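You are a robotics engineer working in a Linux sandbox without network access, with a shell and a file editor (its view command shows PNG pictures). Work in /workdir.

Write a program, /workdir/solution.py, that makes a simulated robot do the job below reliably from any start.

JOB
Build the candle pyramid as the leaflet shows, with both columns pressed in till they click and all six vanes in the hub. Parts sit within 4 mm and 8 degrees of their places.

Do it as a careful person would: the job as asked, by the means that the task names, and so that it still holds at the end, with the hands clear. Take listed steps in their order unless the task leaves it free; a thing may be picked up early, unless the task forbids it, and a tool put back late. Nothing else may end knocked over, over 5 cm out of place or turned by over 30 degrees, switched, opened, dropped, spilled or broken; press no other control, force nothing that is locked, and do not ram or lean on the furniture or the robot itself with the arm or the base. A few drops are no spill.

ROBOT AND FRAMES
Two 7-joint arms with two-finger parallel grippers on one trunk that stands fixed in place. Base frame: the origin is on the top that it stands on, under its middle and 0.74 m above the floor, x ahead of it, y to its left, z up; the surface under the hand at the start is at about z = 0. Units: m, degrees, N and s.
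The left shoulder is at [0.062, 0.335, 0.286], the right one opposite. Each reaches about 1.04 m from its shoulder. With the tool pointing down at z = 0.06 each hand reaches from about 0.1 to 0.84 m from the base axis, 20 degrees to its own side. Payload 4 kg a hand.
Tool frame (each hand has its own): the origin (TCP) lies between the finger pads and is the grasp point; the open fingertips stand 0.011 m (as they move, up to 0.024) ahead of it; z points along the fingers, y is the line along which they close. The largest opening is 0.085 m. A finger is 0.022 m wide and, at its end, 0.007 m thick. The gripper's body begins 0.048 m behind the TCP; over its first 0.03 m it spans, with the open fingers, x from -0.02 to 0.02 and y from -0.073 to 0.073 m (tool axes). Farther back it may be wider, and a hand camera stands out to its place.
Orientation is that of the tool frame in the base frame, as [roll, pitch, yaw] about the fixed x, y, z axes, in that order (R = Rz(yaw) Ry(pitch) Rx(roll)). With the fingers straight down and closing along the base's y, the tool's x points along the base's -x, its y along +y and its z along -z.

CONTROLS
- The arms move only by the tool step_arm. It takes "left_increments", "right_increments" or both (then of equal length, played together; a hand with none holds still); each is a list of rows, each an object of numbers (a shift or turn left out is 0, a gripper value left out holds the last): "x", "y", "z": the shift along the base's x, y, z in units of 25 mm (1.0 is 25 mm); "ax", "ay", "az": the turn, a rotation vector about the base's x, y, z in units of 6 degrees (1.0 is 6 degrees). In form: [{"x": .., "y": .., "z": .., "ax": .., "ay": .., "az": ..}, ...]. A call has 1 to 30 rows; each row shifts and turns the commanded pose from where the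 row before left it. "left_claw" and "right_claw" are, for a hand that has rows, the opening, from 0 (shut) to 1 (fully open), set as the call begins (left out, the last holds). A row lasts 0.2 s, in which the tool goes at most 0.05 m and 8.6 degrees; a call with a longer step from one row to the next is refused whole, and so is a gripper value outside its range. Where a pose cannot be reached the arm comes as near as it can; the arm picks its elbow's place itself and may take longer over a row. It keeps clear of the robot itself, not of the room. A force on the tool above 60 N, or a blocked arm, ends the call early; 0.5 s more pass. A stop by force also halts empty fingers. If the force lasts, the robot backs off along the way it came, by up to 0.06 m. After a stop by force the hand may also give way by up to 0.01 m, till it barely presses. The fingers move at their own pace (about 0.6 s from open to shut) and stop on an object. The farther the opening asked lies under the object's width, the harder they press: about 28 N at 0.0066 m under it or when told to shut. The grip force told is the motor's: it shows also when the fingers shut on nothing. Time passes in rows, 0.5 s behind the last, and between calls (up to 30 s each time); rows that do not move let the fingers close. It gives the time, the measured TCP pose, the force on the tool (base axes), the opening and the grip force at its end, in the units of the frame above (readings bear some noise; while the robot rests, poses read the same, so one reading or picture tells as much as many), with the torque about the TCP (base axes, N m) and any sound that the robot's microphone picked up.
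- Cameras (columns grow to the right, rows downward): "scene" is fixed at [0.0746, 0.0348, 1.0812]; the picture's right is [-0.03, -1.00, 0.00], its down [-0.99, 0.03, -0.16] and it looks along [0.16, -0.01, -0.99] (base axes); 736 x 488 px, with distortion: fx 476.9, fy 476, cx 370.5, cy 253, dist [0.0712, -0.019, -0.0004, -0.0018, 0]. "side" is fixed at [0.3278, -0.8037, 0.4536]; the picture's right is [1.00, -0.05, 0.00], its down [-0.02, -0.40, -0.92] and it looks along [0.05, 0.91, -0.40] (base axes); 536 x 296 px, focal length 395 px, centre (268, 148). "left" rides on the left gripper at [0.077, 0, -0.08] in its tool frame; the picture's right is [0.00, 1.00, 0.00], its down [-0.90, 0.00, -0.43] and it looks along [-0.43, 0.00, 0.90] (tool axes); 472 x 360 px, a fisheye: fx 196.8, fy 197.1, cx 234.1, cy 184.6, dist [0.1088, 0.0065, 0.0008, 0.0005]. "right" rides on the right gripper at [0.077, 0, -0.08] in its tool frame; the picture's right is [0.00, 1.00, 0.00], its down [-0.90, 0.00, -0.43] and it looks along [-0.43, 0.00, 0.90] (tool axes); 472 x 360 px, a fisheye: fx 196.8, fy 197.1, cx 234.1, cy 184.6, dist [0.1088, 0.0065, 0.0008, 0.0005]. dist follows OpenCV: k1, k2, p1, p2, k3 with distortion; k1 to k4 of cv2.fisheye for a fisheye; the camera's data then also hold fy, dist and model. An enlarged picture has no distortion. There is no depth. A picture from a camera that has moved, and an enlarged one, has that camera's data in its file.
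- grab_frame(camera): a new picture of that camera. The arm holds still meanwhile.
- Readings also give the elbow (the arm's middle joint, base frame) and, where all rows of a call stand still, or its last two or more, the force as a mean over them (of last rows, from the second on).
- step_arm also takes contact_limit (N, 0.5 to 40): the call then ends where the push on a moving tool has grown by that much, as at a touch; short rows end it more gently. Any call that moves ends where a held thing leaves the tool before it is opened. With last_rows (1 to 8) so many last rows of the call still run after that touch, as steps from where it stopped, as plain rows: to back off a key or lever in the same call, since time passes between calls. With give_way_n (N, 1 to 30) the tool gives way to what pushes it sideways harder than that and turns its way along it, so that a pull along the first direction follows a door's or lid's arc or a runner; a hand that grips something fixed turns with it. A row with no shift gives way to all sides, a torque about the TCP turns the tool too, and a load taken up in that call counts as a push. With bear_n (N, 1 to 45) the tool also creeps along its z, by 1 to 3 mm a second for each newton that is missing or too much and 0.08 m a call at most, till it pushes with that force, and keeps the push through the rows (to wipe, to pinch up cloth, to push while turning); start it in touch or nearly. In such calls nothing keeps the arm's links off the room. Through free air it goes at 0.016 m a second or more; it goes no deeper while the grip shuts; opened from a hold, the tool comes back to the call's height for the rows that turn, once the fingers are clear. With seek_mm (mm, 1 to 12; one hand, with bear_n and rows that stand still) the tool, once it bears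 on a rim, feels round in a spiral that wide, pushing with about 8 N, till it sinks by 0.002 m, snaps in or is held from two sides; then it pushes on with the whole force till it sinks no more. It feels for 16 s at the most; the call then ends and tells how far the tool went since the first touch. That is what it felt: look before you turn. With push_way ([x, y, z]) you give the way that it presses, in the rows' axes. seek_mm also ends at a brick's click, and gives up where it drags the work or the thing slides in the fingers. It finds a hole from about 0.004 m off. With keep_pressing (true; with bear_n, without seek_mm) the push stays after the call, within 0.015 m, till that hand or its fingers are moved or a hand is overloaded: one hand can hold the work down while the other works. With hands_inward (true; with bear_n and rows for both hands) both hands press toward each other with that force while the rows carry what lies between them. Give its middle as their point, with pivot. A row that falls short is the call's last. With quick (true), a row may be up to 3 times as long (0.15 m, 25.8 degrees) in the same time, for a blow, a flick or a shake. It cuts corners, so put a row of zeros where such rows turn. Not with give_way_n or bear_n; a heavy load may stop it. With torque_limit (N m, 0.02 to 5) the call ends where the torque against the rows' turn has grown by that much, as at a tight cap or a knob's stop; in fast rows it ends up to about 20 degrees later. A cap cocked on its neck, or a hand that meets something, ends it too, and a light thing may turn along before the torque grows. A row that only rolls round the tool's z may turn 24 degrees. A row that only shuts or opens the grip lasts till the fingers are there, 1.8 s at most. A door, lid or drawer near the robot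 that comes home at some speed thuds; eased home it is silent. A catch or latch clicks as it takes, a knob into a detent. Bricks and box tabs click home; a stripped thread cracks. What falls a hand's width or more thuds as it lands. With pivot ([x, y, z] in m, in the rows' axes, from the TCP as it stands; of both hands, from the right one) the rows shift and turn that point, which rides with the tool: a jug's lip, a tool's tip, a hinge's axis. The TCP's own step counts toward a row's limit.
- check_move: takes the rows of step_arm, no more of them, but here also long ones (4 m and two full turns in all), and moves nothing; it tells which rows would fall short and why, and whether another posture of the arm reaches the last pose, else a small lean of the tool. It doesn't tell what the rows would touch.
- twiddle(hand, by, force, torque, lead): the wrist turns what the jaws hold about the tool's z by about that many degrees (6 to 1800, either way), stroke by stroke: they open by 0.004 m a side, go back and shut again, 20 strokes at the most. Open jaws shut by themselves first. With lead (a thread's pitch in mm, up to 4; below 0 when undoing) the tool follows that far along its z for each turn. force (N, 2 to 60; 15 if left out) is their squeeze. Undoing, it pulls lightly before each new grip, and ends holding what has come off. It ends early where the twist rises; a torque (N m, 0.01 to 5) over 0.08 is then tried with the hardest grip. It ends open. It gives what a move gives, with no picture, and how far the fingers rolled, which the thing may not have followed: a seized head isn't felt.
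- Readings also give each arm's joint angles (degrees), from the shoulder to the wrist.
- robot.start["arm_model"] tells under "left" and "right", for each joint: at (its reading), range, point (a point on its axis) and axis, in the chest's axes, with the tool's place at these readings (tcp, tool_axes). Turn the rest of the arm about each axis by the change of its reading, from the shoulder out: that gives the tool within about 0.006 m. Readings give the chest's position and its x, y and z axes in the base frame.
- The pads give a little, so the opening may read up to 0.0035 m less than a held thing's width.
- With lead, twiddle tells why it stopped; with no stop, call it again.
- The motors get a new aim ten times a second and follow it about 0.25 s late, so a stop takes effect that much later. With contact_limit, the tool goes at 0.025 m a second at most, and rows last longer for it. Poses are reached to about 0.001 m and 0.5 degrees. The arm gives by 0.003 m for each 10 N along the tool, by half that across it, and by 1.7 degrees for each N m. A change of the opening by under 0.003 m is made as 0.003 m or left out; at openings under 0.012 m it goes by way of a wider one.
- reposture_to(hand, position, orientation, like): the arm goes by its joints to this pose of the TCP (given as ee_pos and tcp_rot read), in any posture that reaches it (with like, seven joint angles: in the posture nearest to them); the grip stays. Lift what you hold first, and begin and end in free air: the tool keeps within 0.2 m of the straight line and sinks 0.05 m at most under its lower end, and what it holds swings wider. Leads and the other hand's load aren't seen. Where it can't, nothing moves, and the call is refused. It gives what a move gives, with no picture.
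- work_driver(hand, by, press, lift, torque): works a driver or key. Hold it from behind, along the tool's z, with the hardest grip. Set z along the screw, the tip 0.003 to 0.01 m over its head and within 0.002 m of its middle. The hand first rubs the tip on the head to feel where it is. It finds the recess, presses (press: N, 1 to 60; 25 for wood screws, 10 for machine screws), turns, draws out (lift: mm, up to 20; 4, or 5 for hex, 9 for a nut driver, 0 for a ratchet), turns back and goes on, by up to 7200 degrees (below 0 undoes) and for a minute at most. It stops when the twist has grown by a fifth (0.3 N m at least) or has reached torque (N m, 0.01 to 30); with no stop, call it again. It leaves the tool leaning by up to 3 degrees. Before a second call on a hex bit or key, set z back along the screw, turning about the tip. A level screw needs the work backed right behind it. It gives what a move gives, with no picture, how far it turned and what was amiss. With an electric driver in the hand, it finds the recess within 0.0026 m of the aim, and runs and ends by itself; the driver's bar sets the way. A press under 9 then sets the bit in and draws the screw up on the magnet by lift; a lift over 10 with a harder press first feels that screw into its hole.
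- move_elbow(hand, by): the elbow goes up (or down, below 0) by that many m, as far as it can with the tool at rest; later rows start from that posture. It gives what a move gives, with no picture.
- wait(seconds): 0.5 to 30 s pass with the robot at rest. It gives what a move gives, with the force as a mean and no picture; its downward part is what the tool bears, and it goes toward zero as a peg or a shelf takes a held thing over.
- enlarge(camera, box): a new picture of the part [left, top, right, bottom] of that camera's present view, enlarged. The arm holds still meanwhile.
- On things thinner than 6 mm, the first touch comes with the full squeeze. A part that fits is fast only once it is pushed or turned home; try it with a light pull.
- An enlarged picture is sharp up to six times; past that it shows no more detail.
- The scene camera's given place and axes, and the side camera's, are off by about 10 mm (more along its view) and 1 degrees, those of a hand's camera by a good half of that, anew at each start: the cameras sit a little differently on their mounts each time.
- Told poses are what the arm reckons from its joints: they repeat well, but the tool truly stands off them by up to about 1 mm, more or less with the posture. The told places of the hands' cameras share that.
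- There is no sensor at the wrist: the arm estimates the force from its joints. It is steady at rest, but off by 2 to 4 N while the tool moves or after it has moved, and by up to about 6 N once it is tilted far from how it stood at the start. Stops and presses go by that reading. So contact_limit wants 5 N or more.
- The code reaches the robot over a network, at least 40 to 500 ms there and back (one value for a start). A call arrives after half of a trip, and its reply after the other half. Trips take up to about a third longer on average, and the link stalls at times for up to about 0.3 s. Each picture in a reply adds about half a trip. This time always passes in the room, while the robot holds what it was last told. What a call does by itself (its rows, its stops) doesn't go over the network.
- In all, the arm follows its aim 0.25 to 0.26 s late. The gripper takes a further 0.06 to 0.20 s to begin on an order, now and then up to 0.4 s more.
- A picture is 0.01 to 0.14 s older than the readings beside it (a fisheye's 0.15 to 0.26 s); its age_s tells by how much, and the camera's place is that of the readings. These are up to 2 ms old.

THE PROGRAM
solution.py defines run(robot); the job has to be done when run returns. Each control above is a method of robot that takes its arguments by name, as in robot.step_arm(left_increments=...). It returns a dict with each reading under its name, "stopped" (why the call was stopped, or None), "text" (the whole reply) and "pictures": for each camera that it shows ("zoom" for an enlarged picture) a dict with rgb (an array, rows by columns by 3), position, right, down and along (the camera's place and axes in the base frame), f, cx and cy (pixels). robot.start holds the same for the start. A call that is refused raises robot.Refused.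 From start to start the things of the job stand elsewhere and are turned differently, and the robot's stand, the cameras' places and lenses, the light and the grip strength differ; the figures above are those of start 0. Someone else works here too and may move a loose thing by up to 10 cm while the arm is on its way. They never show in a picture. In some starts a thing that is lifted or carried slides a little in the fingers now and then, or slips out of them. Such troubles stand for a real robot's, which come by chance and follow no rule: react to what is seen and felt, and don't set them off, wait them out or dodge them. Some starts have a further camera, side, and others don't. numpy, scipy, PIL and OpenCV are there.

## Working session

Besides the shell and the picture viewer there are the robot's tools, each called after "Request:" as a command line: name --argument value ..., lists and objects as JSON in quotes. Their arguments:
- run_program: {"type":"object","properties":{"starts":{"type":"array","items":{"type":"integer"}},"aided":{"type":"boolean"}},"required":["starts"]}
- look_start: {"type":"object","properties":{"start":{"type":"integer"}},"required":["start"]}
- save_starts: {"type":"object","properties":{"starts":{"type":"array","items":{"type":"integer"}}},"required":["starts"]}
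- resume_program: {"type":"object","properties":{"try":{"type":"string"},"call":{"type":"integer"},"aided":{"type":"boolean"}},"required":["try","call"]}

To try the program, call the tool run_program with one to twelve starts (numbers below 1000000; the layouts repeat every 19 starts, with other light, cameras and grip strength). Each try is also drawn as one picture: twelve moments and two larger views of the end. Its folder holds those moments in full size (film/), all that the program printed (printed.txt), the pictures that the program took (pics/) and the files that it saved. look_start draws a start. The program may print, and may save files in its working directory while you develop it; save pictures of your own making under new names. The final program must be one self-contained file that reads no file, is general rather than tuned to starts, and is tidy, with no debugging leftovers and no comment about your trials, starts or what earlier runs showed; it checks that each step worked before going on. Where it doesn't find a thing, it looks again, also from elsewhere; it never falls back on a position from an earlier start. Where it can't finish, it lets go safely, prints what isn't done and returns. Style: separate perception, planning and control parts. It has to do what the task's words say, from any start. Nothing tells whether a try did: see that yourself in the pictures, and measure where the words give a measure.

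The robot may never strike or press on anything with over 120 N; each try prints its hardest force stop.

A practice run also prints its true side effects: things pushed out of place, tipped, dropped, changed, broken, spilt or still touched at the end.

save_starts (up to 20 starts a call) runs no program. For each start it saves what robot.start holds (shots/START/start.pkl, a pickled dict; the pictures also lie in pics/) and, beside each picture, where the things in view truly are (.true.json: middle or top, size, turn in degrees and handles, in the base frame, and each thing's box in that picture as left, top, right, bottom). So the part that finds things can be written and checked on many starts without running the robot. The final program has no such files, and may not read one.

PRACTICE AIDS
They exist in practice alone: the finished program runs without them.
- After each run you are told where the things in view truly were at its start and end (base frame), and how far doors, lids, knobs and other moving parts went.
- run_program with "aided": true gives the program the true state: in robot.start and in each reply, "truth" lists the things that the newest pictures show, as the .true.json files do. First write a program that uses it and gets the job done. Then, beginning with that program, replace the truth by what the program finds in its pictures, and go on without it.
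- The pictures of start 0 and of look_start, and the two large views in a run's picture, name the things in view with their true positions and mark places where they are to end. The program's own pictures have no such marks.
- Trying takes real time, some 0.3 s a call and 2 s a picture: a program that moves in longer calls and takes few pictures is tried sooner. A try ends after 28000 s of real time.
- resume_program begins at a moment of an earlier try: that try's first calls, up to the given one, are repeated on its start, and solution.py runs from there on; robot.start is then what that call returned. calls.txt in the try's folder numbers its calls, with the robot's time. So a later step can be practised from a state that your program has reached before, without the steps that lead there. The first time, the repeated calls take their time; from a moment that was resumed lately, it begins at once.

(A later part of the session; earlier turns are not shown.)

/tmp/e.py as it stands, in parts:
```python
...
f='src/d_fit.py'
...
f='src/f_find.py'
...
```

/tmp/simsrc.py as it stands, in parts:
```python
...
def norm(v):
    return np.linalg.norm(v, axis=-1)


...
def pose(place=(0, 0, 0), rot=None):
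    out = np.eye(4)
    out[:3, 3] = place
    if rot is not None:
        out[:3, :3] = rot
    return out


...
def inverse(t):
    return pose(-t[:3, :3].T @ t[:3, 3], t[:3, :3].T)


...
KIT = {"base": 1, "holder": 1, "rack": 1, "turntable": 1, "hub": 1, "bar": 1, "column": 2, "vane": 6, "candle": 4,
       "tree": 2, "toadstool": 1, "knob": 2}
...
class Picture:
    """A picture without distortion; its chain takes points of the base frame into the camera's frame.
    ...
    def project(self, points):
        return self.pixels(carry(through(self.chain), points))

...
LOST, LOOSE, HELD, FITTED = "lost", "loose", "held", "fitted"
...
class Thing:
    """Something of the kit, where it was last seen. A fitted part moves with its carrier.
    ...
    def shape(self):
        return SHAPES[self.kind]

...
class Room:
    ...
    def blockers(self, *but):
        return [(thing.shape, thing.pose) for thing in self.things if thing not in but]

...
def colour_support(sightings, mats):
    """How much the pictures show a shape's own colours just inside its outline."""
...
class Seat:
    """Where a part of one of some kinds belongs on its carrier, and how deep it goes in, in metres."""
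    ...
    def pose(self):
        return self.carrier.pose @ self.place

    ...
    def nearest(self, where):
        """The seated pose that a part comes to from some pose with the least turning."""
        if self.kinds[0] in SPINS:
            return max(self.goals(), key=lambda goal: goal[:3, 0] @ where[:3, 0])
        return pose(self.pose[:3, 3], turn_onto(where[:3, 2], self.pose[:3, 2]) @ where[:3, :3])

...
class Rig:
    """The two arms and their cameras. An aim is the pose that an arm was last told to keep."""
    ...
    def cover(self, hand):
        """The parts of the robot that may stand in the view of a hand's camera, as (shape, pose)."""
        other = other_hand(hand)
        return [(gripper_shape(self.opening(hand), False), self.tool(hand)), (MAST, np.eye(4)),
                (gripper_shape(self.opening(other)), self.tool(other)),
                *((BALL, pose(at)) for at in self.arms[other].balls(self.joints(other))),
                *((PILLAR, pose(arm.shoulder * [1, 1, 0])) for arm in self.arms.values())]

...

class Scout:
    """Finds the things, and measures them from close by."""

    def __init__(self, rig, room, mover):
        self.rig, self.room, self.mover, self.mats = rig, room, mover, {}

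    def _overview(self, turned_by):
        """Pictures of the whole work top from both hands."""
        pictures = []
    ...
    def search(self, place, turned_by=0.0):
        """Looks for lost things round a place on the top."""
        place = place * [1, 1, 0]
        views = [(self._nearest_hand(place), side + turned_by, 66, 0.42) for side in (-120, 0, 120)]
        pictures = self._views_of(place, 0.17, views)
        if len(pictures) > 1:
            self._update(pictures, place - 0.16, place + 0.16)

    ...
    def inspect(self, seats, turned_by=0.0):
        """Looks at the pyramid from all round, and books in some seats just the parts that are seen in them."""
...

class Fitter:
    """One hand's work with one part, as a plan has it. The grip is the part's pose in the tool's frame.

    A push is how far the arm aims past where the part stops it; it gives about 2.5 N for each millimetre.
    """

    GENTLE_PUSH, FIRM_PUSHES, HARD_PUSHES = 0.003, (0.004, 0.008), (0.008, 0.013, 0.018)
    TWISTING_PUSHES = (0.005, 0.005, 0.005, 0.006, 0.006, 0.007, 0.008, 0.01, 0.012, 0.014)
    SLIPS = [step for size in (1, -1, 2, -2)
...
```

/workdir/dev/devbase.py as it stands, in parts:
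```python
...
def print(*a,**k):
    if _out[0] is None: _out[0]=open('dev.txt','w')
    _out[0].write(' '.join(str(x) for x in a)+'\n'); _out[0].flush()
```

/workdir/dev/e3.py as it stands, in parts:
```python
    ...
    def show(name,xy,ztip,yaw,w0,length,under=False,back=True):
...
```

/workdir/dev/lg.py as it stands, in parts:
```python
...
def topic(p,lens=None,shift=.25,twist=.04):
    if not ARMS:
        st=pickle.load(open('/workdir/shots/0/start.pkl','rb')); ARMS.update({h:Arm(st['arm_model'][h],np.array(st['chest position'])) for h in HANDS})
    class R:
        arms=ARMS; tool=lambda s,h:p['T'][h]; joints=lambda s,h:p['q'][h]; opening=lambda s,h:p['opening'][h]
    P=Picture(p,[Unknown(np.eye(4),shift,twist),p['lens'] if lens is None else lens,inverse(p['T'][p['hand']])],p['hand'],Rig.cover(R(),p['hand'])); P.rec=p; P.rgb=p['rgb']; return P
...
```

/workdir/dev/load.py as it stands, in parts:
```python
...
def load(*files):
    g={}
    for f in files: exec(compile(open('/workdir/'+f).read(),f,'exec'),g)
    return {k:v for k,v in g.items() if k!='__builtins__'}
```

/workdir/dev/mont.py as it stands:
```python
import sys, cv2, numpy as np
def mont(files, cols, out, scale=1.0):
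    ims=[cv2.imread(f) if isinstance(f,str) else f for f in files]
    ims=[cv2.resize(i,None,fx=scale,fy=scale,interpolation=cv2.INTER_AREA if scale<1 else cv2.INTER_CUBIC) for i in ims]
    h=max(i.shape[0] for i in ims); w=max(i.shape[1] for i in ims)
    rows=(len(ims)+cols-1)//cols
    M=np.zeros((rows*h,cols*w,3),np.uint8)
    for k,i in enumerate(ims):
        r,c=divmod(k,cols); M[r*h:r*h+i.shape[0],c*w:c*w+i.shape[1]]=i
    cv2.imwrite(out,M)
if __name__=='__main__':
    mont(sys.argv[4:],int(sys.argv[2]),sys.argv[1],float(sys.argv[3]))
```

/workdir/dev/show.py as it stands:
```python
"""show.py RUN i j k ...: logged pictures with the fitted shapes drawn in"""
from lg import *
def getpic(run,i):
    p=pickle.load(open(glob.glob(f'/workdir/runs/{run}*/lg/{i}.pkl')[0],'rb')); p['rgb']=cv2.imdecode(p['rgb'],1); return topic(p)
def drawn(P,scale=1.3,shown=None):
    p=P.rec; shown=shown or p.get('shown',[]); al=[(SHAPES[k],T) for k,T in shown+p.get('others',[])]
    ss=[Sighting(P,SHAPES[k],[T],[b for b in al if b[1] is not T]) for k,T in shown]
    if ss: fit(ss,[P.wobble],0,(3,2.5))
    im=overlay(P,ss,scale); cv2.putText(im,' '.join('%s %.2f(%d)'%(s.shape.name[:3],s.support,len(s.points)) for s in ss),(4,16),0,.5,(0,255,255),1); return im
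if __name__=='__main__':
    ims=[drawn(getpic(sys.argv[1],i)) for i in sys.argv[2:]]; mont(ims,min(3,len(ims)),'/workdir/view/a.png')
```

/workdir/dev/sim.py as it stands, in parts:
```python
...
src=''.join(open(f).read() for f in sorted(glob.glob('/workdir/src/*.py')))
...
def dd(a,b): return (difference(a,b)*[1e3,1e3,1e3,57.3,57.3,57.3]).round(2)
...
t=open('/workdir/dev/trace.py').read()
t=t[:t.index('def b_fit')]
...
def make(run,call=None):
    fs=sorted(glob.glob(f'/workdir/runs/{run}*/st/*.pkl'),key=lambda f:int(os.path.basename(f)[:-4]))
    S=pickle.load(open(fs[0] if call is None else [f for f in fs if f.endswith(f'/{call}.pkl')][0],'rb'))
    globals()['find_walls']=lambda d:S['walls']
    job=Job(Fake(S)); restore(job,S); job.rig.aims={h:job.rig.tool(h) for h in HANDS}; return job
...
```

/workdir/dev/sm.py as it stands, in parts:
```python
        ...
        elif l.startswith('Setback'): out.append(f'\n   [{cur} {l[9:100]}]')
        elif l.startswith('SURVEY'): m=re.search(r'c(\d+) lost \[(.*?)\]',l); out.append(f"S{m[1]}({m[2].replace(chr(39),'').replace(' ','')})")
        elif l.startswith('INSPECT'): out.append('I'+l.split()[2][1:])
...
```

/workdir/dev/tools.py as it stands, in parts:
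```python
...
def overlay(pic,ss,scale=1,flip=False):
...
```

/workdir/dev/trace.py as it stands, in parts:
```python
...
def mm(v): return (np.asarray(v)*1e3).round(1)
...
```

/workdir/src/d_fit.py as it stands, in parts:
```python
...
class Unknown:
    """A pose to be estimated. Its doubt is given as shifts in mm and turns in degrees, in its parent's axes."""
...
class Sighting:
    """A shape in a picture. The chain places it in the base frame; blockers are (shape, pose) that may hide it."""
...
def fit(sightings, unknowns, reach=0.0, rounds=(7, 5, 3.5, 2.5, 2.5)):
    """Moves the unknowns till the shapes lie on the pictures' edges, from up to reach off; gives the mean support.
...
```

```bash
cd /workdir/dev; cat > cf.py <<'E'
"""cf.py RUN:PIC ...: confirm pictures refitted and drawn"""
from show import *
import re
def confirm_case(run,i):
    L=open(glob.glob(f'/workdir/runs/{run}*/dev.txt')[0]).read().split('\n')
    n=[k for k,l in enumerate(L) if l.startswith(' confirm') and l.endswith(f'pic {i}')][0]
    plan=[l for l in L[:n] if l.startswith('PLAN')][-1]; w=plan.split(); call=int(w[2][1:]); kind=w[3]
    mid=np.array([float(v) for v in re.search(r'\[(.*?)\]',plan)[1].split()])*1e-3
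    d=glob.glob(f'/workdir/runs/{run}*/st')[0]; c=max(c for c in (int(f[:-4]) for f in os.listdir(d)) if c<=call)
    S=pickle.load(open(f'{d}/{c}.pkl','rb')); kinds=[k for k,n in KIT.items() for _ in range(n)]
    things=[Thing(k,p,sc,st) for k,(p,sc,st,_) in zip(kinds,S['kit']) if p is not None and st!=LOST]
    part=min((t for t in things if t.kind==kind),key=lambda t:norm(t.middle-mid))
    return getpic(run,i),part,[(t.shape,t.pose) for t in things if t is not part],S
import os
if __name__=='__main__':
    ims=[]
    for a in sys.argv[1:]:
        run,i=a.split(':'); P,part,bl,S=confirm_case(run,i); P=topic(P.rec,shift=(.2,.2,5)); shape=part.shape
        place=Unknown(part.pose@pose(shape.middle),(2,2,.7),(1.5,1.5,6)); s=Sighting(P,shape,[place,pose(-shape.middle)],bl)
        sup=fit([s],[place,P.wobble],.01); col=colour_support([s],S['mats'])
        im=overlay(P,[s],1); im=cv2.resize(im,(420,int(420*im.shape[0]/im.shape[1]))); cv2.putText(im,f'{a} {sup:.2f} {col:.2f} n{len(s.points)}',(4,16),0,.5,(0,255,255),1); ims.append(im)
    mont(ims,min(4,len(ims)),'/workdir/view/a.png')
E
python3 cf.py 023_start39:207 023_start39:221 023_start50:52 023_start50:56 023_start53:71 023_start53:157 023_start53:214 023_start55:151 023_start56:199; cat ../src/d_fit.py
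```

```text
# ======================================================================================================================
# Perception 1: fitting shapes to the edges in pictures
# ======================================================================================================================

GLARE, SEEN = 0.8, 0.38


class Unknown:
    """A pose to be estimated. Its doubt is given as shifts in mm and turns in degrees, in its parent's axes."""

    def __init__(self, value, shift, twist):
        self.value, self.prior = value.copy(), value.copy()
        doubt = np.concatenate([np.broadcast_to(shift, 3) * MM, np.radians(np.broadcast_to(twist, 3))])
        self.weight = np.kron(np.eye(2), value[:3, :3]) / doubt[:, None]
        self.spread = np.linalg.inv(self.weight.T @ self.weight)

    def keep(self):
        """Makes what the last fit found the prior of the next one, with a little doubt added."""
        doubt = np.repeat([0.15 * MM, math.radians(0.03)], 3)
        self.prior, self.weight = self.value, np.linalg.cholesky(np.linalg.inv(self.spread + np.diag(doubt ** 2))).T


def through(chain):
    """The product of a chain of poses and unknowns."""
    out = np.eye(4)
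    for link in chain:
        out = out @ (link.value if isinstance(link, Unknown) else link)
    return out


class Picture:
    """A picture without distortion; its chain takes points of the base frame into the camera's frame.

    The chain's first link is the camera's wobble. The cover is the robot's own parts, as (shape, pose).
    """

    GRAIN = 100

    def __init__(self, data, chain, hand, cover=()):
        self.chain, self.hand, self.cover = chain, hand, list(cover)
        self.focal, self.centre = data["f"], np.array([data["cx"], data["cy"]])
        self.size = np.array(data["rgb"].shape[1::-1])
        self.smooth = cv2.GaussianBlur(data["rgb"].astype(np.int16) * self.GRAIN, (0, 0), 0.9)

    @property
    def wobble(self):
        return self.chain[0]

    @property
    def camera(self):
        return inverse(through(self.chain))

    def pixels(self, seen):
        """Where points of the camera's frame lie in the picture."""
        return self.focal * seen[..., :2] / np.maximum(seen[..., 2:], 1e-3) + self.centre

    def project(self, points):
        return self.pixels(carry(through(self.chain), points))

    def shows(self, pixels, border=3):
        return ((pixels > border) & (pixels < self.size - 1 - border)).all(-1)

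    def sample(self, pixels, image=None):
        grid = pixels.astype(np.float32)
        return cv2.remap(self.smooth if image is None else image, grid[..., 0], grid[..., 1], cv2.INTER_LINEAR,
                         borderMode=cv2.BORDER_REPLICATE) / np.float32(self.GRAIN)

    def flow(self):
        """Each pixel's edge as its doubled angle's cosine and sine, faded where it is weak, and its brightening."""
        image = cv2.GaussianBlur(self.smooth / np.float32(self.GRAIN), (0, 0), 0.9)
        gx, gy = (cv2.Sobel(image, cv2.CV_32F, *d) / 8 for d in ((1, 0), (0, 1)))
        xx, yy, xy = (gx * gx).sum(2), (gy * gy).sum(2), (gx * gy).sum(2)
        fade = 1 / (xx + yy + 6 * np.median(xx + yy) + 6)
        root = np.sqrt(fade / 3)
        flow = np.dstack([(xx - yy) * fade, 2 * xy * fade, gx.sum(2) * root, gy.sum(2) * root])
        return (flow * self.GRAIN).round().astype(np.int8)

    def covered(self):
        """A mask of what the robot's own parts hide."""
        mask = np.zeros(self.size[::-1], np.uint8)
        for shape, where in self.cover:
            for solid in shape.solids:
                seen = carry(through(self.chain) @ where, solid.corners)
                if (seen[:, 2] > 0.01).sum() > 2:
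                    cv2.fillConvexPoly(mask, cv2.convexHull(self.pixels(seen[seen[:, 2] > 0.01]).astype(np.int32)), 1)
        return cv2.dilate(mask, np.ones((9, 9), np.uint8)) > 0


class Sighting:
    """A shape in a picture. The chain places it in the base frame; blockers are (shape, pose) that may hide it."""

    def __init__(self, picture, shape, chain, blockers=()):
        self.picture, self.shape, self.chain = picture, shape, picture.chain + list(chain)
        eye, middle = picture.camera[:3, 3], carry(through(chain), shape.middle)[None]
        self.blockers = [(other, where) for other, where in [*picture.cover, *blockers] if len(
            near_rays(eye, middle, carry(where, other.middle), other.radius + shape.radius + 0.02))]
        self.offset = np.zeros(2)
        self.points = self.normals = self.targets = np.zeros((0, 3))
        self.support = 0.0

    def unblocked(self, points):
        """Which points of the base frame no blocker hides."""
        eye, clear = self.picture.camera[:3, 3], np.ones(len(points), bool)
        for other, where in self.blockers:
            back = inverse(where)
            clear[clear] = ~other.hides(carry(back, eye), carry(back, points[clear]), 0.7 * MM)
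        return clear

    def trace(self, spacing=4.0):
        """Chooses the edge points that the picture should show."""
        shape, picture, to_camera = self.shape, self.picture, through(self.chain)
        eye = inverse(to_camera)[:3, 3]
        index, kinds = shape.candidates(eye)
        seen = carry(to_camera, shape.points[index])
        pixels = picture.pixels(seen)
        keep = np.flatnonzero(picture.shows(pixels + self.offset) & (seen[:, 2] > 0.02))
        cells = (pixels[keep] // spacing).astype(int) @ [1, 4096] * 64 + shape.owner[index[keep]]
        keep = keep[np.unique(cells, return_index=True)[1]]
        keep = keep[~shape.hides(eye, shape.points[index[keep]], -0.04 * MM)]
        keep = keep[self.unblocked(carry(picture.camera, seen[keep]))]
        self.index, self.kinds, self.pixels = index[keep], kinds[keep], pixels[keep]
        self.points = shape.points[self.index]
        along, outward = (picture.pixels(carry(to_camera, self.points + 1e-4 * way[self.index])) - self.pixels
                          for way in (shape.tangents, shape.outward))
        normals = unit(along[:, ::-1] * [1, -1])
        self.normals = normals * np.where((normals * outward).sum(1) < 0, -1, 1)[:, None]
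        self.depth = np.median(seen[keep, 2]) if len(keep) else 1.0
        return len(keep)

    def agreement(self, shifts):
        """For each shift in pixels, how well the picture's edges lie along the shape's, from 0 to 1."""
        step = max(1, len(self.points) // 160)
        pixels, (nx, ny), kinds = self.pixels[::step], self.normals[::step].T, self.kinds[::step]
        flow = self.picture.sample(pixels[None] + shifts[:, None], self.picture.flow.astype(np.int16))
        along = np.maximum(flow[..., 0] * (nx * nx - ny * ny) + flow[..., 1] * 2 * nx * ny, 0) ** 2
        along *= (kinds != RIM) | (flow[..., 2] * nx + flow[..., 3] * ny > 0)
        weights = np.where(kinds == CREASE, 0.4, 1.0)
        return along @ weights / weights.sum()

    def slide(self, reach):
        """Finds the shift in the picture, of up to reach in metres, at which the edges agree best."""
        self.offset = np.zeros(2)
        if self.trace() < 12:
            return 0.0
        radius = min(reach * self.picture.focal / self.depth, 150)
        steps = np.arange(-(radius // 2.5), radius // 2.5 + 1) * 2.5
        shifts = np.stack(np.meshgrid(steps, steps), -1).reshape(-1, 2)
        shifts = shifts[norm(shifts) <= radius + 1]
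        scores = self.agreement(shifts) * (1 - 0.15 * (norm(shifts) / max(radius, 1)) ** 2)
        self.offset = shifts[scores.argmax()]
        return scores.max()

    def match(self, reach):
        """Looks along each edge point's normal, reach pixels either way, for the picture's edge."""
        if self.trace() < 12:
            self.points, self.support = self.points[:0], 0.0
            return
        steps = np.arange(-reach - 1, reach + 1.01, 0.5)
        starts, tangents = self.pixels + self.offset, self.normals[:, ::-1] * [1, -1]
        lines = starts[:, None] + steps[None, :, None] * self.normals[:, None]
        colours = sum(self.picture.sample(lines + k * tangents[:, None]) for k in (-1.5, 0, 1.5)) / 3
        change = colours[:, 2:] - colours[:, :-2]
        strength = norm(change) * ((self.kinds != RIM)[:, None] | (change.sum(2) > 0))
        peaks = (strength[:, 1:-1] >= strength[:, :-2]) & (strength[:, 1:-1] > strength[:, 2:])
        merit = peaks * np.sqrt(strength[:, 1:-1]) * np.exp(-0.5 * (steps[2:-2] / (0.7 * reach)) ** 2)
        best, rows = merit.argmax(1) + 1, np.arange(len(starts))
        before, top, after = (strength[rows, best + k] for k in (-1, 0, 1))
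        found = steps[best + 1] + 0.25 * (after - before) / np.maximum(2 * top - before - after, 1e-6)
        self.weights = (merit.max(1) > 0) * top ** 4 / (top ** 4 + 7.0 ** 4) * np.where(self.kinds == CREASE, 0.5, 1)
        self.targets = starts + np.clip(found, -reach, reach)[:, None] * self.normals
        self.offset = np.zeros(2)

    def errors(self):
        """How far each edge point is off its match, in pixels, and the derivatives by each unknown of the chain."""
        seen = carry(through(self.chain), self.points)
        errors = ((self.picture.pixels(seen) - self.targets) * self.normals).sum(1)
        flat = (self.normals * seen[:, :2]).sum(1) / seen[:, 2]
        slope = np.column_stack([self.normals, -flat]) * self.picture.focal / seen[:, 2:]
        derivatives = []
        for k, link in enumerate(self.chain):
            if isinstance(link, Unknown):
                local = slope @ through(self.chain[:k + 1])[:3, :3]
                arms = carry(through(self.chain[k + 1:]), self.points)
                derivatives.append((link, np.hstack([local, np.cross(arms, local)])))
        return errors, derivatives


def fit(sightings, unknowns, reach=0.0, rounds=(7, 5, 3.5, 2.5, 2.5)):
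    """Moves the unknowns till the shapes lie on the pictures' edges, from up to reach off; gives the mean support.

    Glare may swell or shrink a whole outline by about GLARE pixels, which says nothing about how far off it is.
    """
    columns = {id(unknown): slice(6 * k, 6 * k + 6) for k, unknown in enumerate(unknowns)}
    if reach:
        for sighting in sightings:
            sighting.slide(reach)
    for pixels in rounds:
        for sighting in sightings:
            sighting.match(pixels)
        for scale in (None, 0.4 * pixels, 0.3 * pixels, 0.3 * pixels):
            normal, pull = np.zeros((6 * len(unknowns),) * 2), np.zeros(6 * len(unknowns))
            for unknown in unknowns:
                at, information = columns[id(unknown)], unknown.weight.T @ unknown.weight
                normal[at, at] += information
                pull[at] += information @ difference(unknown.prior, unknown.value)
            for sighting in (s for s in sightings if len(s.points)):
                errors, derivatives = sighting.errors()
                if scale is None and pixels != rounds[0]:
                    scale = 0.4 * pixels
                weights = sighting.weights / (1 + (errors / (scale or 1e3)) ** 2) ** 2
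                weights = weights * 50 / (len(errors) + 50) / (0.22 * pixels) ** 2
                jacobian = np.zeros((len(errors), len(pull)))
                for unknown, derivative in derivatives:
                    if id(unknown) in columns:
                        jacobian[:, columns[id(unknown)]] += derivative
                outline = weights * (sighting.kinds == OUTLINE)
                swell, firmness = jacobian.T @ outline, outline.sum() + 1 / GLARE ** 2
                normal += jacobian.T @ (weights[:, None] * jacobian) - np.outer(swell, swell) / firmness
                pull += jacobian.T @ (weights * errors) - swell * (outline @ errors) / firmness
            spread = np.linalg.inv(normal)
            step = -spread @ pull
            for unknown in unknowns:
                at = columns[id(unknown)]
                unknown.value, unknown.spread = nudged(unknown.value, step[at]), spread[at, at]
    for sighting in (s for s in sightings if len(s.points)):
        close = np.abs(sighting.errors()[0]) < 1.2
        worth = np.where(sighting.kinds == CREASE, 0.5, 1)
        sighting.support = float(sighting.weights @ close / worth.sum())
    return support_of(sightings)


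def fit_from(guesses, sightings, place):
    """Fits a place from the first of some guesses, and from the others while it fits poorly; these must do clearly better."""
    unknowns, best, values = [place, *(sighting.picture.wobble for sighting in sightings)], -math.inf, None
    for k, guess in enumerate(guesses):
        if best < 0.65:
            for unknown in unknowns:
                unknown.value = guess if unknown is place else unknown.prior
            merit = fit(sightings, unknowns, 0.002) - 0.1 * bool(k)
            if merit > best:
                best, values = merit, [unknown.value for unknown in unknowns]
    for unknown, value in zip(unknowns, values):
        unknown.value = value


def support_of(sightings):
    """The share of the edges in view on which the pictures had an edge at the last fit."""
    counts = np.array([len(s.points) for s in sightings])
    return float(counts @ [s.support for s in sightings] / max(counts.sum(), 1))
```

View /workdir/view/a.png

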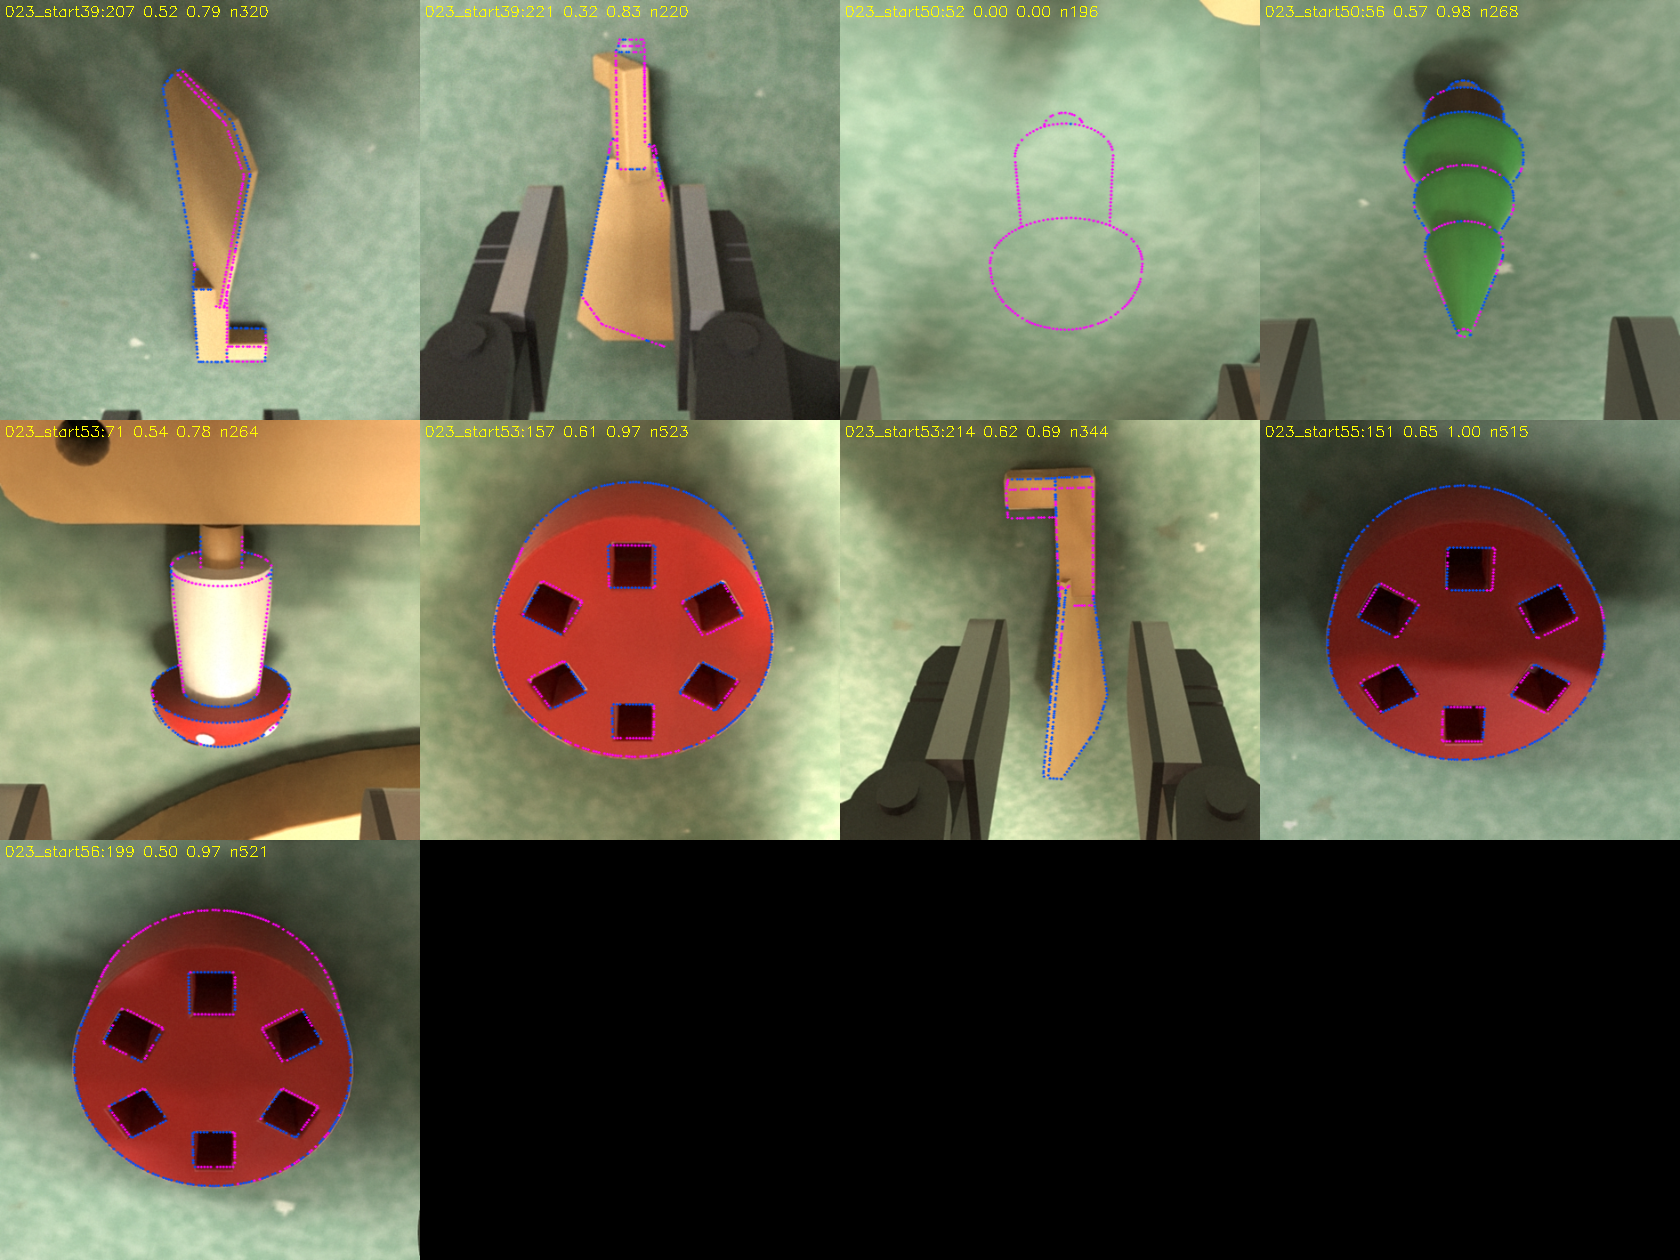

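```bash
cd /workdir/dev; grep -A22 "INSPECT t2420" ../runs/023_start55/dev.txt | grep "vane\|hub\|SURVEY" | cut -c1-200;  grep -A14 "PLAN t2917" ../runs/023_start55/dev.txt | cut -c1-200; python3 - <<'E'
from show import *
ims=[]
for i in (253,254,255,256):
    P=getpic('023_start55',i); sh=[e for e in P.rec['shown'] if e[0] in('vane','hub')]
    im=drawn(P,1,sh); ims.append(cv2.resize(im,(560,int(560*im.shape[0]/im.shape[1]))))
for i in (298,299):
    im=drawn(getpic('023_start55',i),1); ims.append(cv2.resize(im,(560,int(560*im.shape[0]/im.shape[1]))))
mont(ims,3,'/workdir/view/a.png')
E
```

```text
    hub [-0.4 -0.3  0.9  0.8  1.8 -0. ] 0.78 
    vane [0.  0.3 0.8 0.  3.1 1.2] 0.89 
    vane [-0.1 -0.   0.8 -0.   2.7  1.3] 0.78 
    vane [-0.5  0.4  0.7 -0.1  2.6  1.1] 0.92 
    vane [-0.   0.8  0.9 -0.6  3.   1.2] 0.89 
SURVEY t2447 c972 lost ['vane'] ba86 ho96 ra90 tu69 hu78 ba84 co85 co87 va89 va78 va92 va79 va89 ca92 ca97 ca94 ca96 tr48 tr76 to89 kn97 kn98 cpu 311
SURVEY t2494 c1002 lost [] ba86 ho96 ra90 tu69 hu78 ba84 co85 co87 va45 va89 va78 va92 va79 va89 ca92 ca97 ca94 ca96 tr48 tr76 to89 kn97 kn98 cpu 321
PLAN t2494 c1002 vane [127.9 474.    6.6] lean 31 left Spot cost 36/272 tilt 56 side -46 cpu 350
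PLAN t2917 c1073 vane [197.2 -79.4   7.5] lean 38 left Seat cost 10/240 tilt 24 side -88 cpu 583
 park right True t2924 c1074
 confirm 0.74 [0.8 0.7 0.1] 1.5 pic 297
 picked t2950 c1085 opening 8.1
 meas l sup 0.62 0.70 0.80 part [0.2 0.2 1.9 1.6 2.7 0.7] guide [-0.6  0.2 -0.6 -0.3 -0.2  1.2] off [-4.3  0.4 83.9] 3.3 pic 298
 watch True t2976 c1092 side -60 (own 56) elev 26 dist 0.29 cpu 0.5
 meas lr sup 0.70 0.65 0.67 part [ 0.7 -0.1 -0.2  0.2 -2.3  0.4] guide [ 0.2  0.8 -0.4  0.4  0.5  0.9] off [-2.   0.6 24.2] 2.8 pic 299
 meas lr sup 0.81 0.37 0.41 part [-1.3 -0.   5.  -1.4 11.3 -0.2] guide [-1.7  1.2 -0.4 -0.3 -0.3 -0.6] off [-1.7 -0.3 21.4] 11.7 pic 301
 watch True t2994 c1103 side -80 (own 56) elev 14 dist 0.24 cpu 0.5
 meas lr sup 0.62 0.53 0.55 part [ 0.8  0.1  0.9 -0.5  2.6 -0.2] guide [ 0.8 -1.  -0.  -0.1  0.3 -2.4] off [-1.1  0.2 23.2] 3.5 pic 303
 meas lr sup 0.25 0.36 0.41 part [ 0.4  0.  -0.3  1.1  2.5 -0.1] guide [-0.4  1.3 -0.5 -0.3  0.1  0.9] off [-2.  -0.4 15.6] 2.8 pic 305
 watch True t3012 c1114 side -40 (own 54) elev 26 dist 0.29 cpu 0.5
 meas lr sup 0.29 0.60 0.61 part [-1.6 -0.1 -0.7 -2.4 -0.4 -0.4] guide [ 0.9 -0.6  0.3  0.   0.2  0.8] off [ 1.7  2.8 23.1] 2.9 pic 307
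 meas lr sup 0.54 0.00 0.00 part [ 0.6  0.1  5.6  0.4  9.7 -0.6] guide [0. 0. 0. 0. 0. 0.] off [-1.2 -0.9 75.2] 9.7 pic 309
 LOSE vane held [201.9 -79.2  15.8]
```

View /workdir/view/a.png

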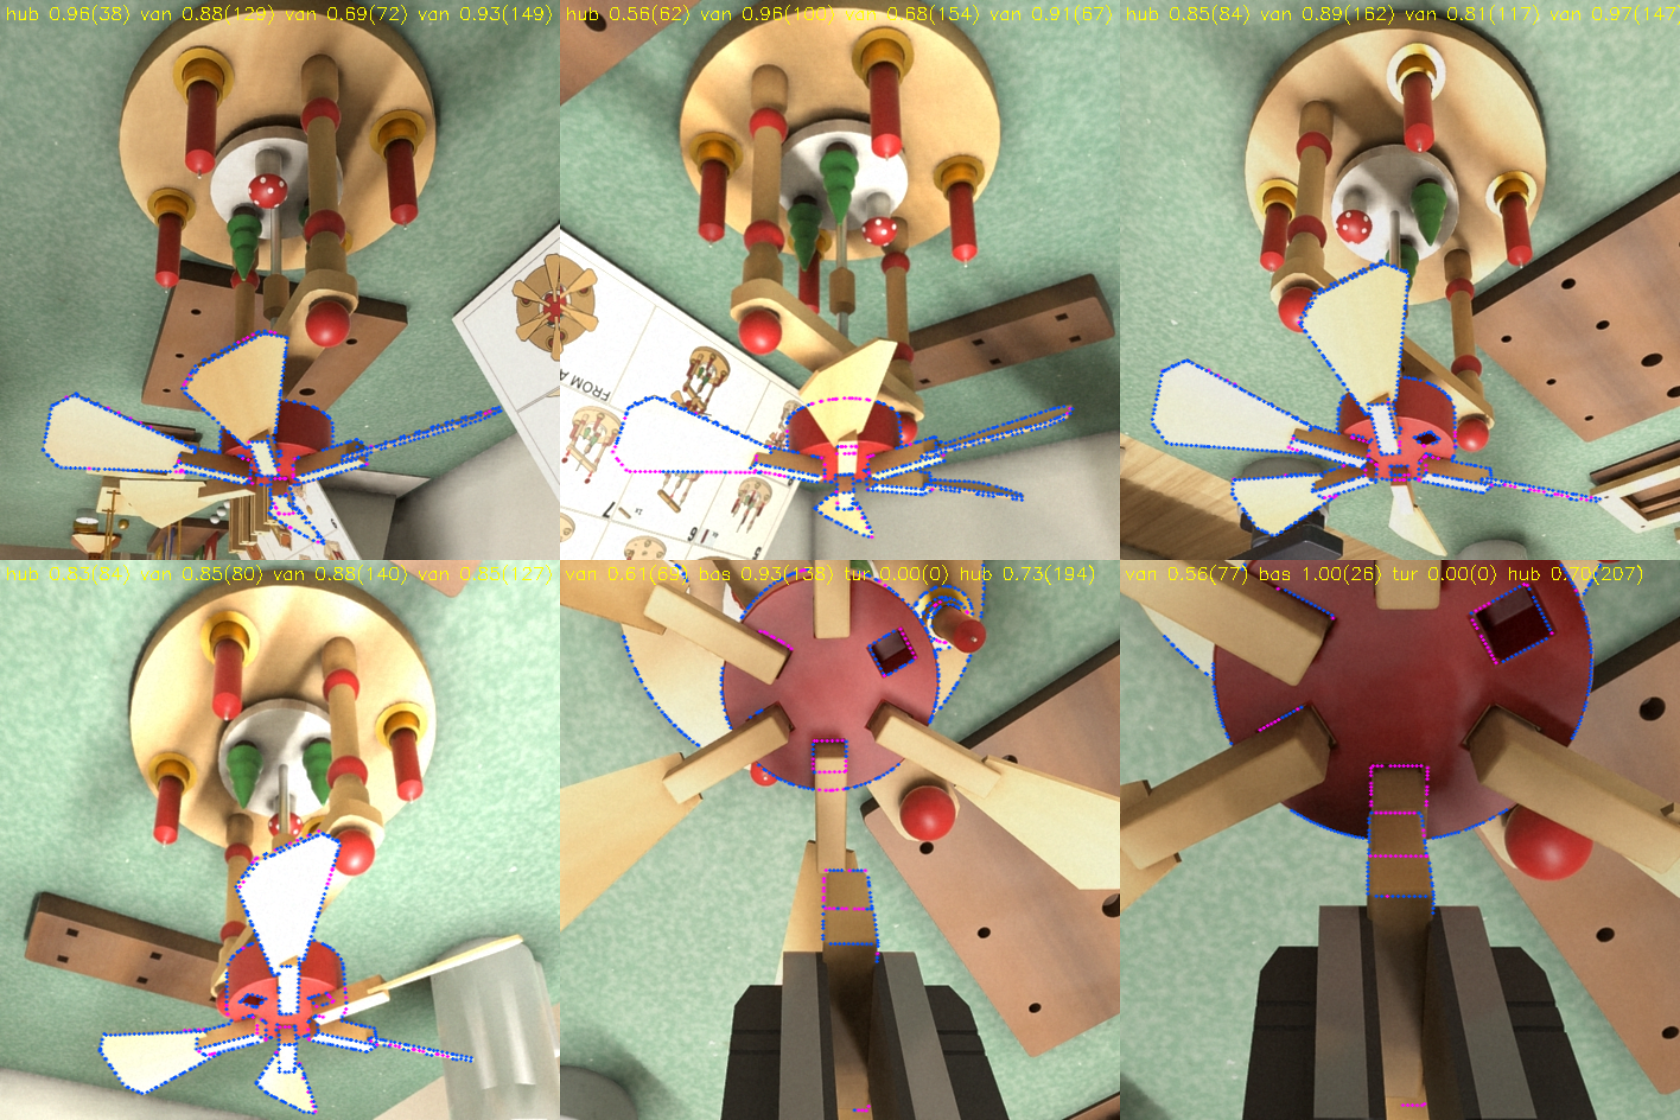

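```bash
cd /workdir/dev; cat rp.py; cat > ins.py <<'E'
"""ins.py RUN CALL FIRSTPIC: an inspection replayed"""
from sim import *
import show
G=globals(); exec(compile(src[src.index('class Scout'):src.index('class Fitter')].replace('class Scout','class Scout2'),'x','exec'))
def pic(run,i):
    p=pickle.load(open(glob.glob(f'/workdir/runs/{run}*/lg/{i}.pkl')[0],'rb')); p['rgb']=cv2.imdecode(p['rgb'],1)
    class R:
        arms=job.rig.arms; tool=lambda s,h:p['T'][h]; joints=lambda s,h:p['q'][h]; opening=lambda s,h:p['opening'][h]
    P=Picture(p,[Unknown(np.eye(4),.25,.04),p['lens'],inverse(p['T'][p['hand']])],p['hand'],Rig.cover(R(),p['hand'])); P.rec=p; return P
run,call,first=sys.argv[1],sys.argv[2],int(sys.argv[3])
job=make(run,call); sc=Scout2(job.rig,job.room,job.mover); sc.mats=job.scout.mats
pics=[pic(run,i) for i in range(first,first+4)]; sc._views_of=lambda *a,**k:pics
_h=Seat.height_of
def h(s,w,l=1.0):
    r=_h(s,w,l); print('  ',s.kinds[0],dd(s.nearest(w),w),r if r is None else mm(r)); return r
Seat.height_of=h
sc.inspect(job.seats)
print([(s.kinds[0][:3],round(s.part.score,2)) if s.part else None for s in job.seats],[(t.kind,t.score) for t in job.room.lost])
E
python3 ins.py 023_start55 952 253 | tail -12;  grep -B14 "PLAN t1875" ../runs/023_start55/dev.txt | cut -c1-200
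```

```text
"""rp.py RUN...: replays the first survey on its logged pictures"""
import os; os.environ['OPENBLAS_NUM_THREADS']='1'
from show import *
import time,types
def replay(run):
    S=pickle.load(open(sorted(glob.glob(f'/workdir/runs/{run}/st/*.pkl'),key=lambda f:int(os.path.basename(f)[:-4]))[0],'rb'))
    pics=[]
    for i in range(40):
        try: P=getpic(run,i)
        except IndexError: break
        if P.rec['call']<=S['call']: pics.append(P)
    over=[p for p in pics if p.rec['box'][2]-p.rec['box'][0]==150 and p.rec['box'][3]-p.rec['box'][1]==125]; close=[p for p in pics if p not in over]
    room=Room(S['walls']); rig=types.SimpleNamespace(arms=ARMS); sc=Scout(rig,room,None)
    sc._overview=lambda t:list(over); sc._views_of=lambda *a:list(close); t=time.process_time(); sc.first_survey(0)
    old=S['kit'][0][0]; b=room.kit[0]
    print(run,len(over),len(close),'base %.0f -> %.1f'%(heading(old[:3,0]),heading(b.pose[:3,0])),'lens',[round(1e3*norm(rig.lenses[h][:3,3]-S['lenses'][h][:3,3]),2) for h in HANDS],'lost',[t.kind for t in room.lost],' '.join('%s%.0f'%(t.kind[:2],100*t.score) for t in room.things if t.score<.8 or t is b),'%.0f s'%(time.process_time()-t),flush=True)
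    return sc,pics
if __name__=='__main__':
    for run in sys.argv[1:]: replay(run)
   candle [-0.55 -0.74  0.4  -0.74 -0.01  0.  ] 0.4
   bar [-0.15  0.26 -0.67  0.14  0.18 -0.09] -0.7
   knob [ 0.23  0.11 -0.71  1.72 -0.65  0.  ] -0.7
   knob [ 0.1  -0.27 -0.62 -0.57  0.73  0.  ] -0.6
   hub [-0.43 -0.32  0.9   0.75  1.83 -0.  ] 0.9
   vane [0.02 0.27 0.76 0.03 3.13 1.18] 0.8
   vane [-0.08 -0.01  0.82 -0.01  2.68  1.32] 0.8
   vane [-1.52  0.1   0.49 -0.84  2.53 -0.58] 0.5
 LOSE vane fitted [391.5 191.4 203. ]
   vane [-0.51  0.38  0.67 -0.13  2.57  1.07] 0.7
   vane [-0.04  0.81  0.92 -0.57  2.99  1.23] 0.9
[('col', 0.85), ('col', 0.87), ('tur', 0.69), ('tre', 0.89), ('tre', 0.76), ('tre', 0.48), ('can', 0.92), ('can', 0.97), ('can', 0.94), ('can', 0.96), ('bar', 0.84), ('kno', 0.97), ('kno', 0.98), ('hub', 0.78), ('van', 0.89), None, ('van', 0.78), None, ('van', 0.92), ('van', 0.89)] [('vane', 0.17646542721668879)]
 confirm 0.80 [-0.2 -0.2 -0. ] 0.6 pic 188
 picked t1818 c754 opening 8.1
 meas l sup 0.63 0.74 0.83 part [ 4.8  0.6  1.3  2.1 -7.2  0. ] guide [-0.4 -1.2 -0.3 -0.3 -0.7 -0.2] off [-3.4  4.1 84.1] 6.8 pic 189
 watch True t1850 c762 side -140 (own -61) elev 26 dist 0.29 cpu 0.9
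 meas lr sup 0.68 0.70 0.74 part [-4.8 -1.3 -1.6 -6.2  7.2  0.7] guide [ 0.5  0.6 -0.2 -0.   0.4 -0.1] off [ 4.4 -3.1 23.2] 9.2 pic 190
 meas lr sup 0.73 0.68 0.70 part [ 0.  -0.1  0.2 -0.1  0.  -0.2] guide [-0.2 -0.  -0.1  0.   0.  -0.1] off [ 0.1  0.3 15.2] 0.2 pic 192
  press t1862 c770 asked -5.7 got [-0.7 -0.2 -5.4] Fmax [0.  0.  0.3] F [0.  0.  0.3] 
 entered t1862 c770 off [-0.3 -0.7  9.1]
  press t1864 c771 asked -4.3 got [ 0.   0.2 -4.1] Fmax [0.8 0.2 0.2] F [0.8 0.2 0.2] 
  press t1867 c772 asked -4.2 got [ 0.4 -0.1 -4.4] Fmax [0.2 0.4 0.8] F [0.2 0.4 0.8] 
  press t1871 c774 asked -3.4 got [ 0.4  0.1 -0.9] Fmax [0.5 0.8 4.9] F [0.6 0.5 0.7] 
 inserted t1871 c774 clicked False off [ 0.5 -0.5 -0.3] F [0.6 0.5 0.7]
 meas lr sup 0.76 0.72 0.73 part [ 1.7 -0.   0.6  0.1  4.9 -0.2] guide [ 1.3 -0.4 -0.6 -0.2  2.5 -0.4] off [-0.  -0.3  0.9] 2.5 pic 194

PLAN t1875 c778 vane [318.2 571.5   7.4] lean 39 left Seat cost 10/140 tilt 11 side -180 cpu 167
```

```bash
cd /workdir/dev; cat >> ins.py <<'E'
ims=[]
for t in job.room.lost:
  for P in pics:
    s=Sighting(P,t.shape,[t.pose],job.room.blockers(t)); fit([s],[P.wobble],0,(3,2.5)); P.rgb=P.rec['rgb']
    im=show.overlay(P,[s],1.6); u=(P.project(t.middle)*1.6).astype(int); im=cv2.getRectSubPix(im,(420,420),(float(u[0]),float(u[1]))); cv2.putText(im,'%.2f %d'%(s.support,len(s.points)),(4,16),0,.5,(0,255,255),1); ims.append(im)
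if ims: show.mont(ims,4,'/workdir/view/a.png')
E
python3 ins.py 023_start55 952 253 | tail -1 | cut -c1-50
```

```text
[('col', 0.85), ('col', 0.87), ('tur', 0.69), ('trTraceback (most recent call last):
  File "/workdir/dev/ins.py", line 23, in <module>
    im=show.overlay(P,[s],1.6); u=(P.project(t.middle)*1.6).astype(int); im=cv2.getRectSubPix(im,(420,420),(float(u[0]),float(u[1]))); cv2.putText(im,'%.2f %d'%(s.support,len(s.points)),(4,16),0,.5,(0,255,255),1); ims.append(im)
  File "dev/tools.py", line 13, in overlay
    px=pic.pixels(carry(through(s.chain),s.points))
                        ~~~~~~~^^^^^^^^^
  File "src/d_fit.py", line 29, in through
    out = out @ (link.value if isinstance(link, Unknown) else link)
          ~~~~^~~~~~~~~~~~~~~~~~~~~~~~~~~~~~~~~~~~~~~~~~~~~~~~~~~~~
ValueError: matmul: Input operand 1 does not have enough dimensions (has 0, gufunc core with signature (n?,k),(k,m?)->(n?,m?) requires 1)
```

View /workdir/view/a.png

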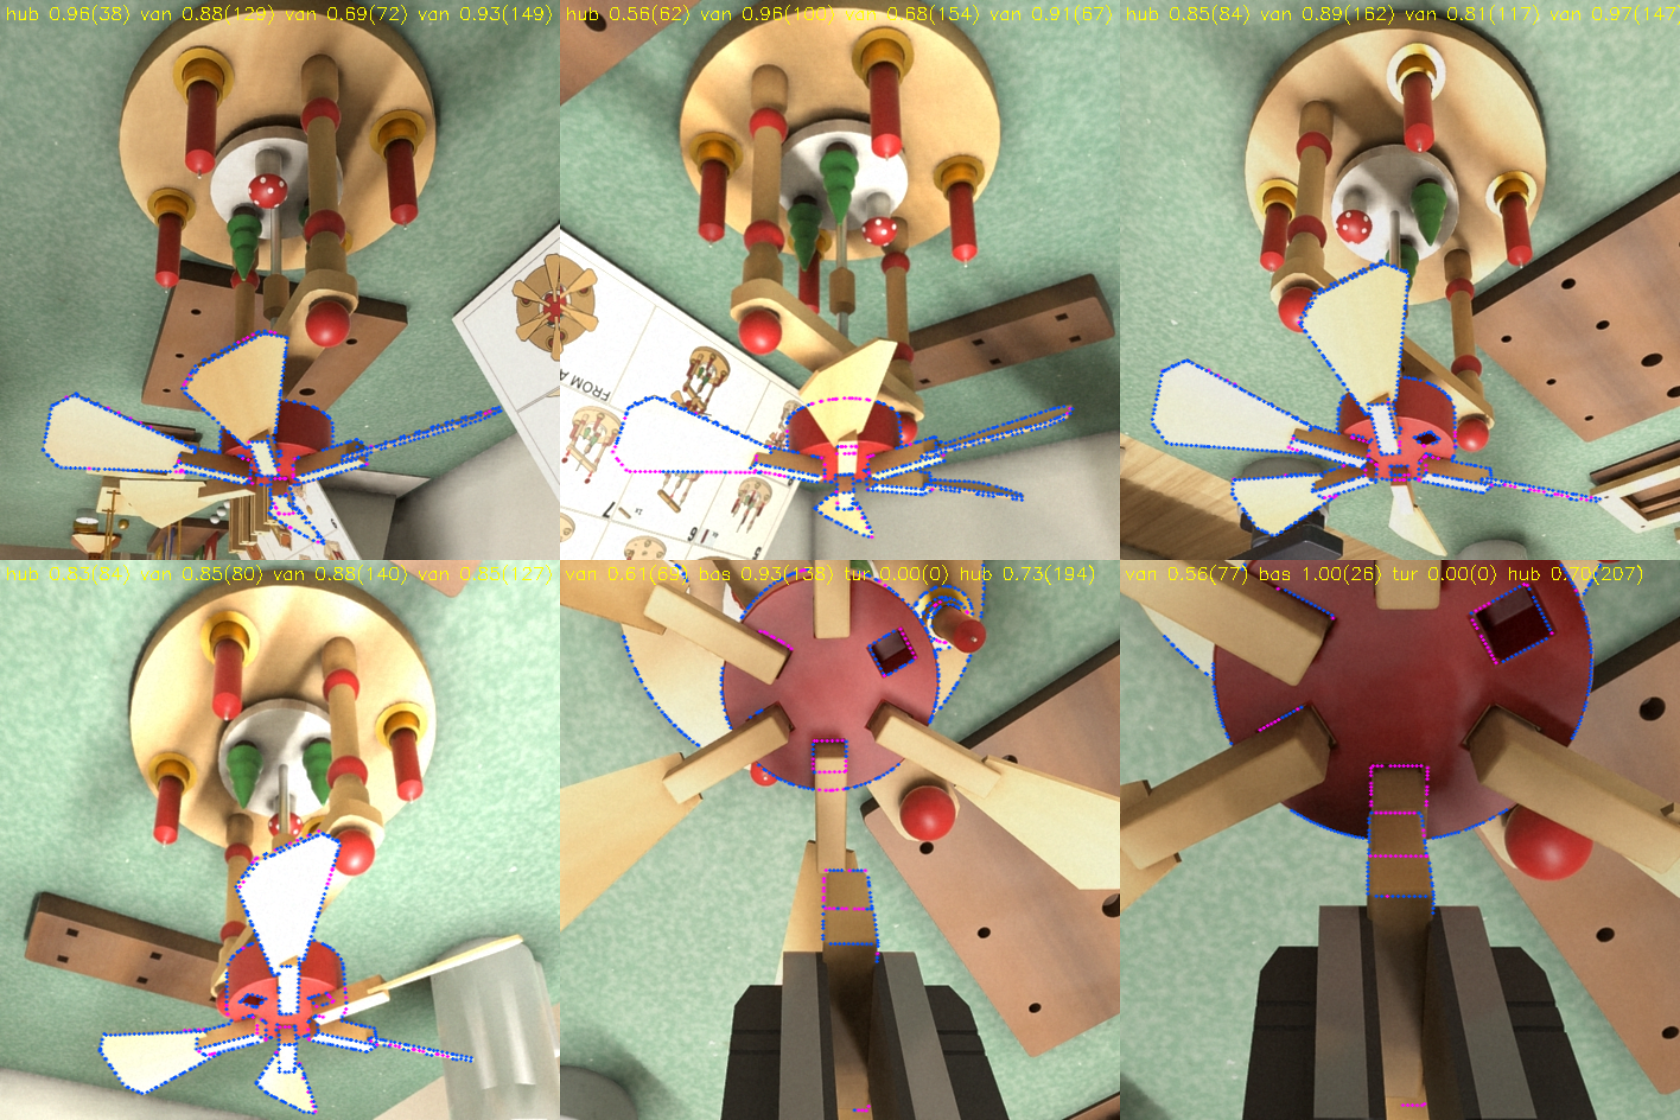

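```bash
cd /workdir/dev; sed -i 's/^import show$/exec(open("\/workdir\/dev\/tools.py").read())/; s/show\.overlay/overlay/; s/show\.mont/mont/' ins.py; python3 ins.py 023_start55 952 253 | tail -1 | cut -c1-50
```

```text
[('col', 0.85), ('col', 0.87), ('tur', 0.69), ('tr
```

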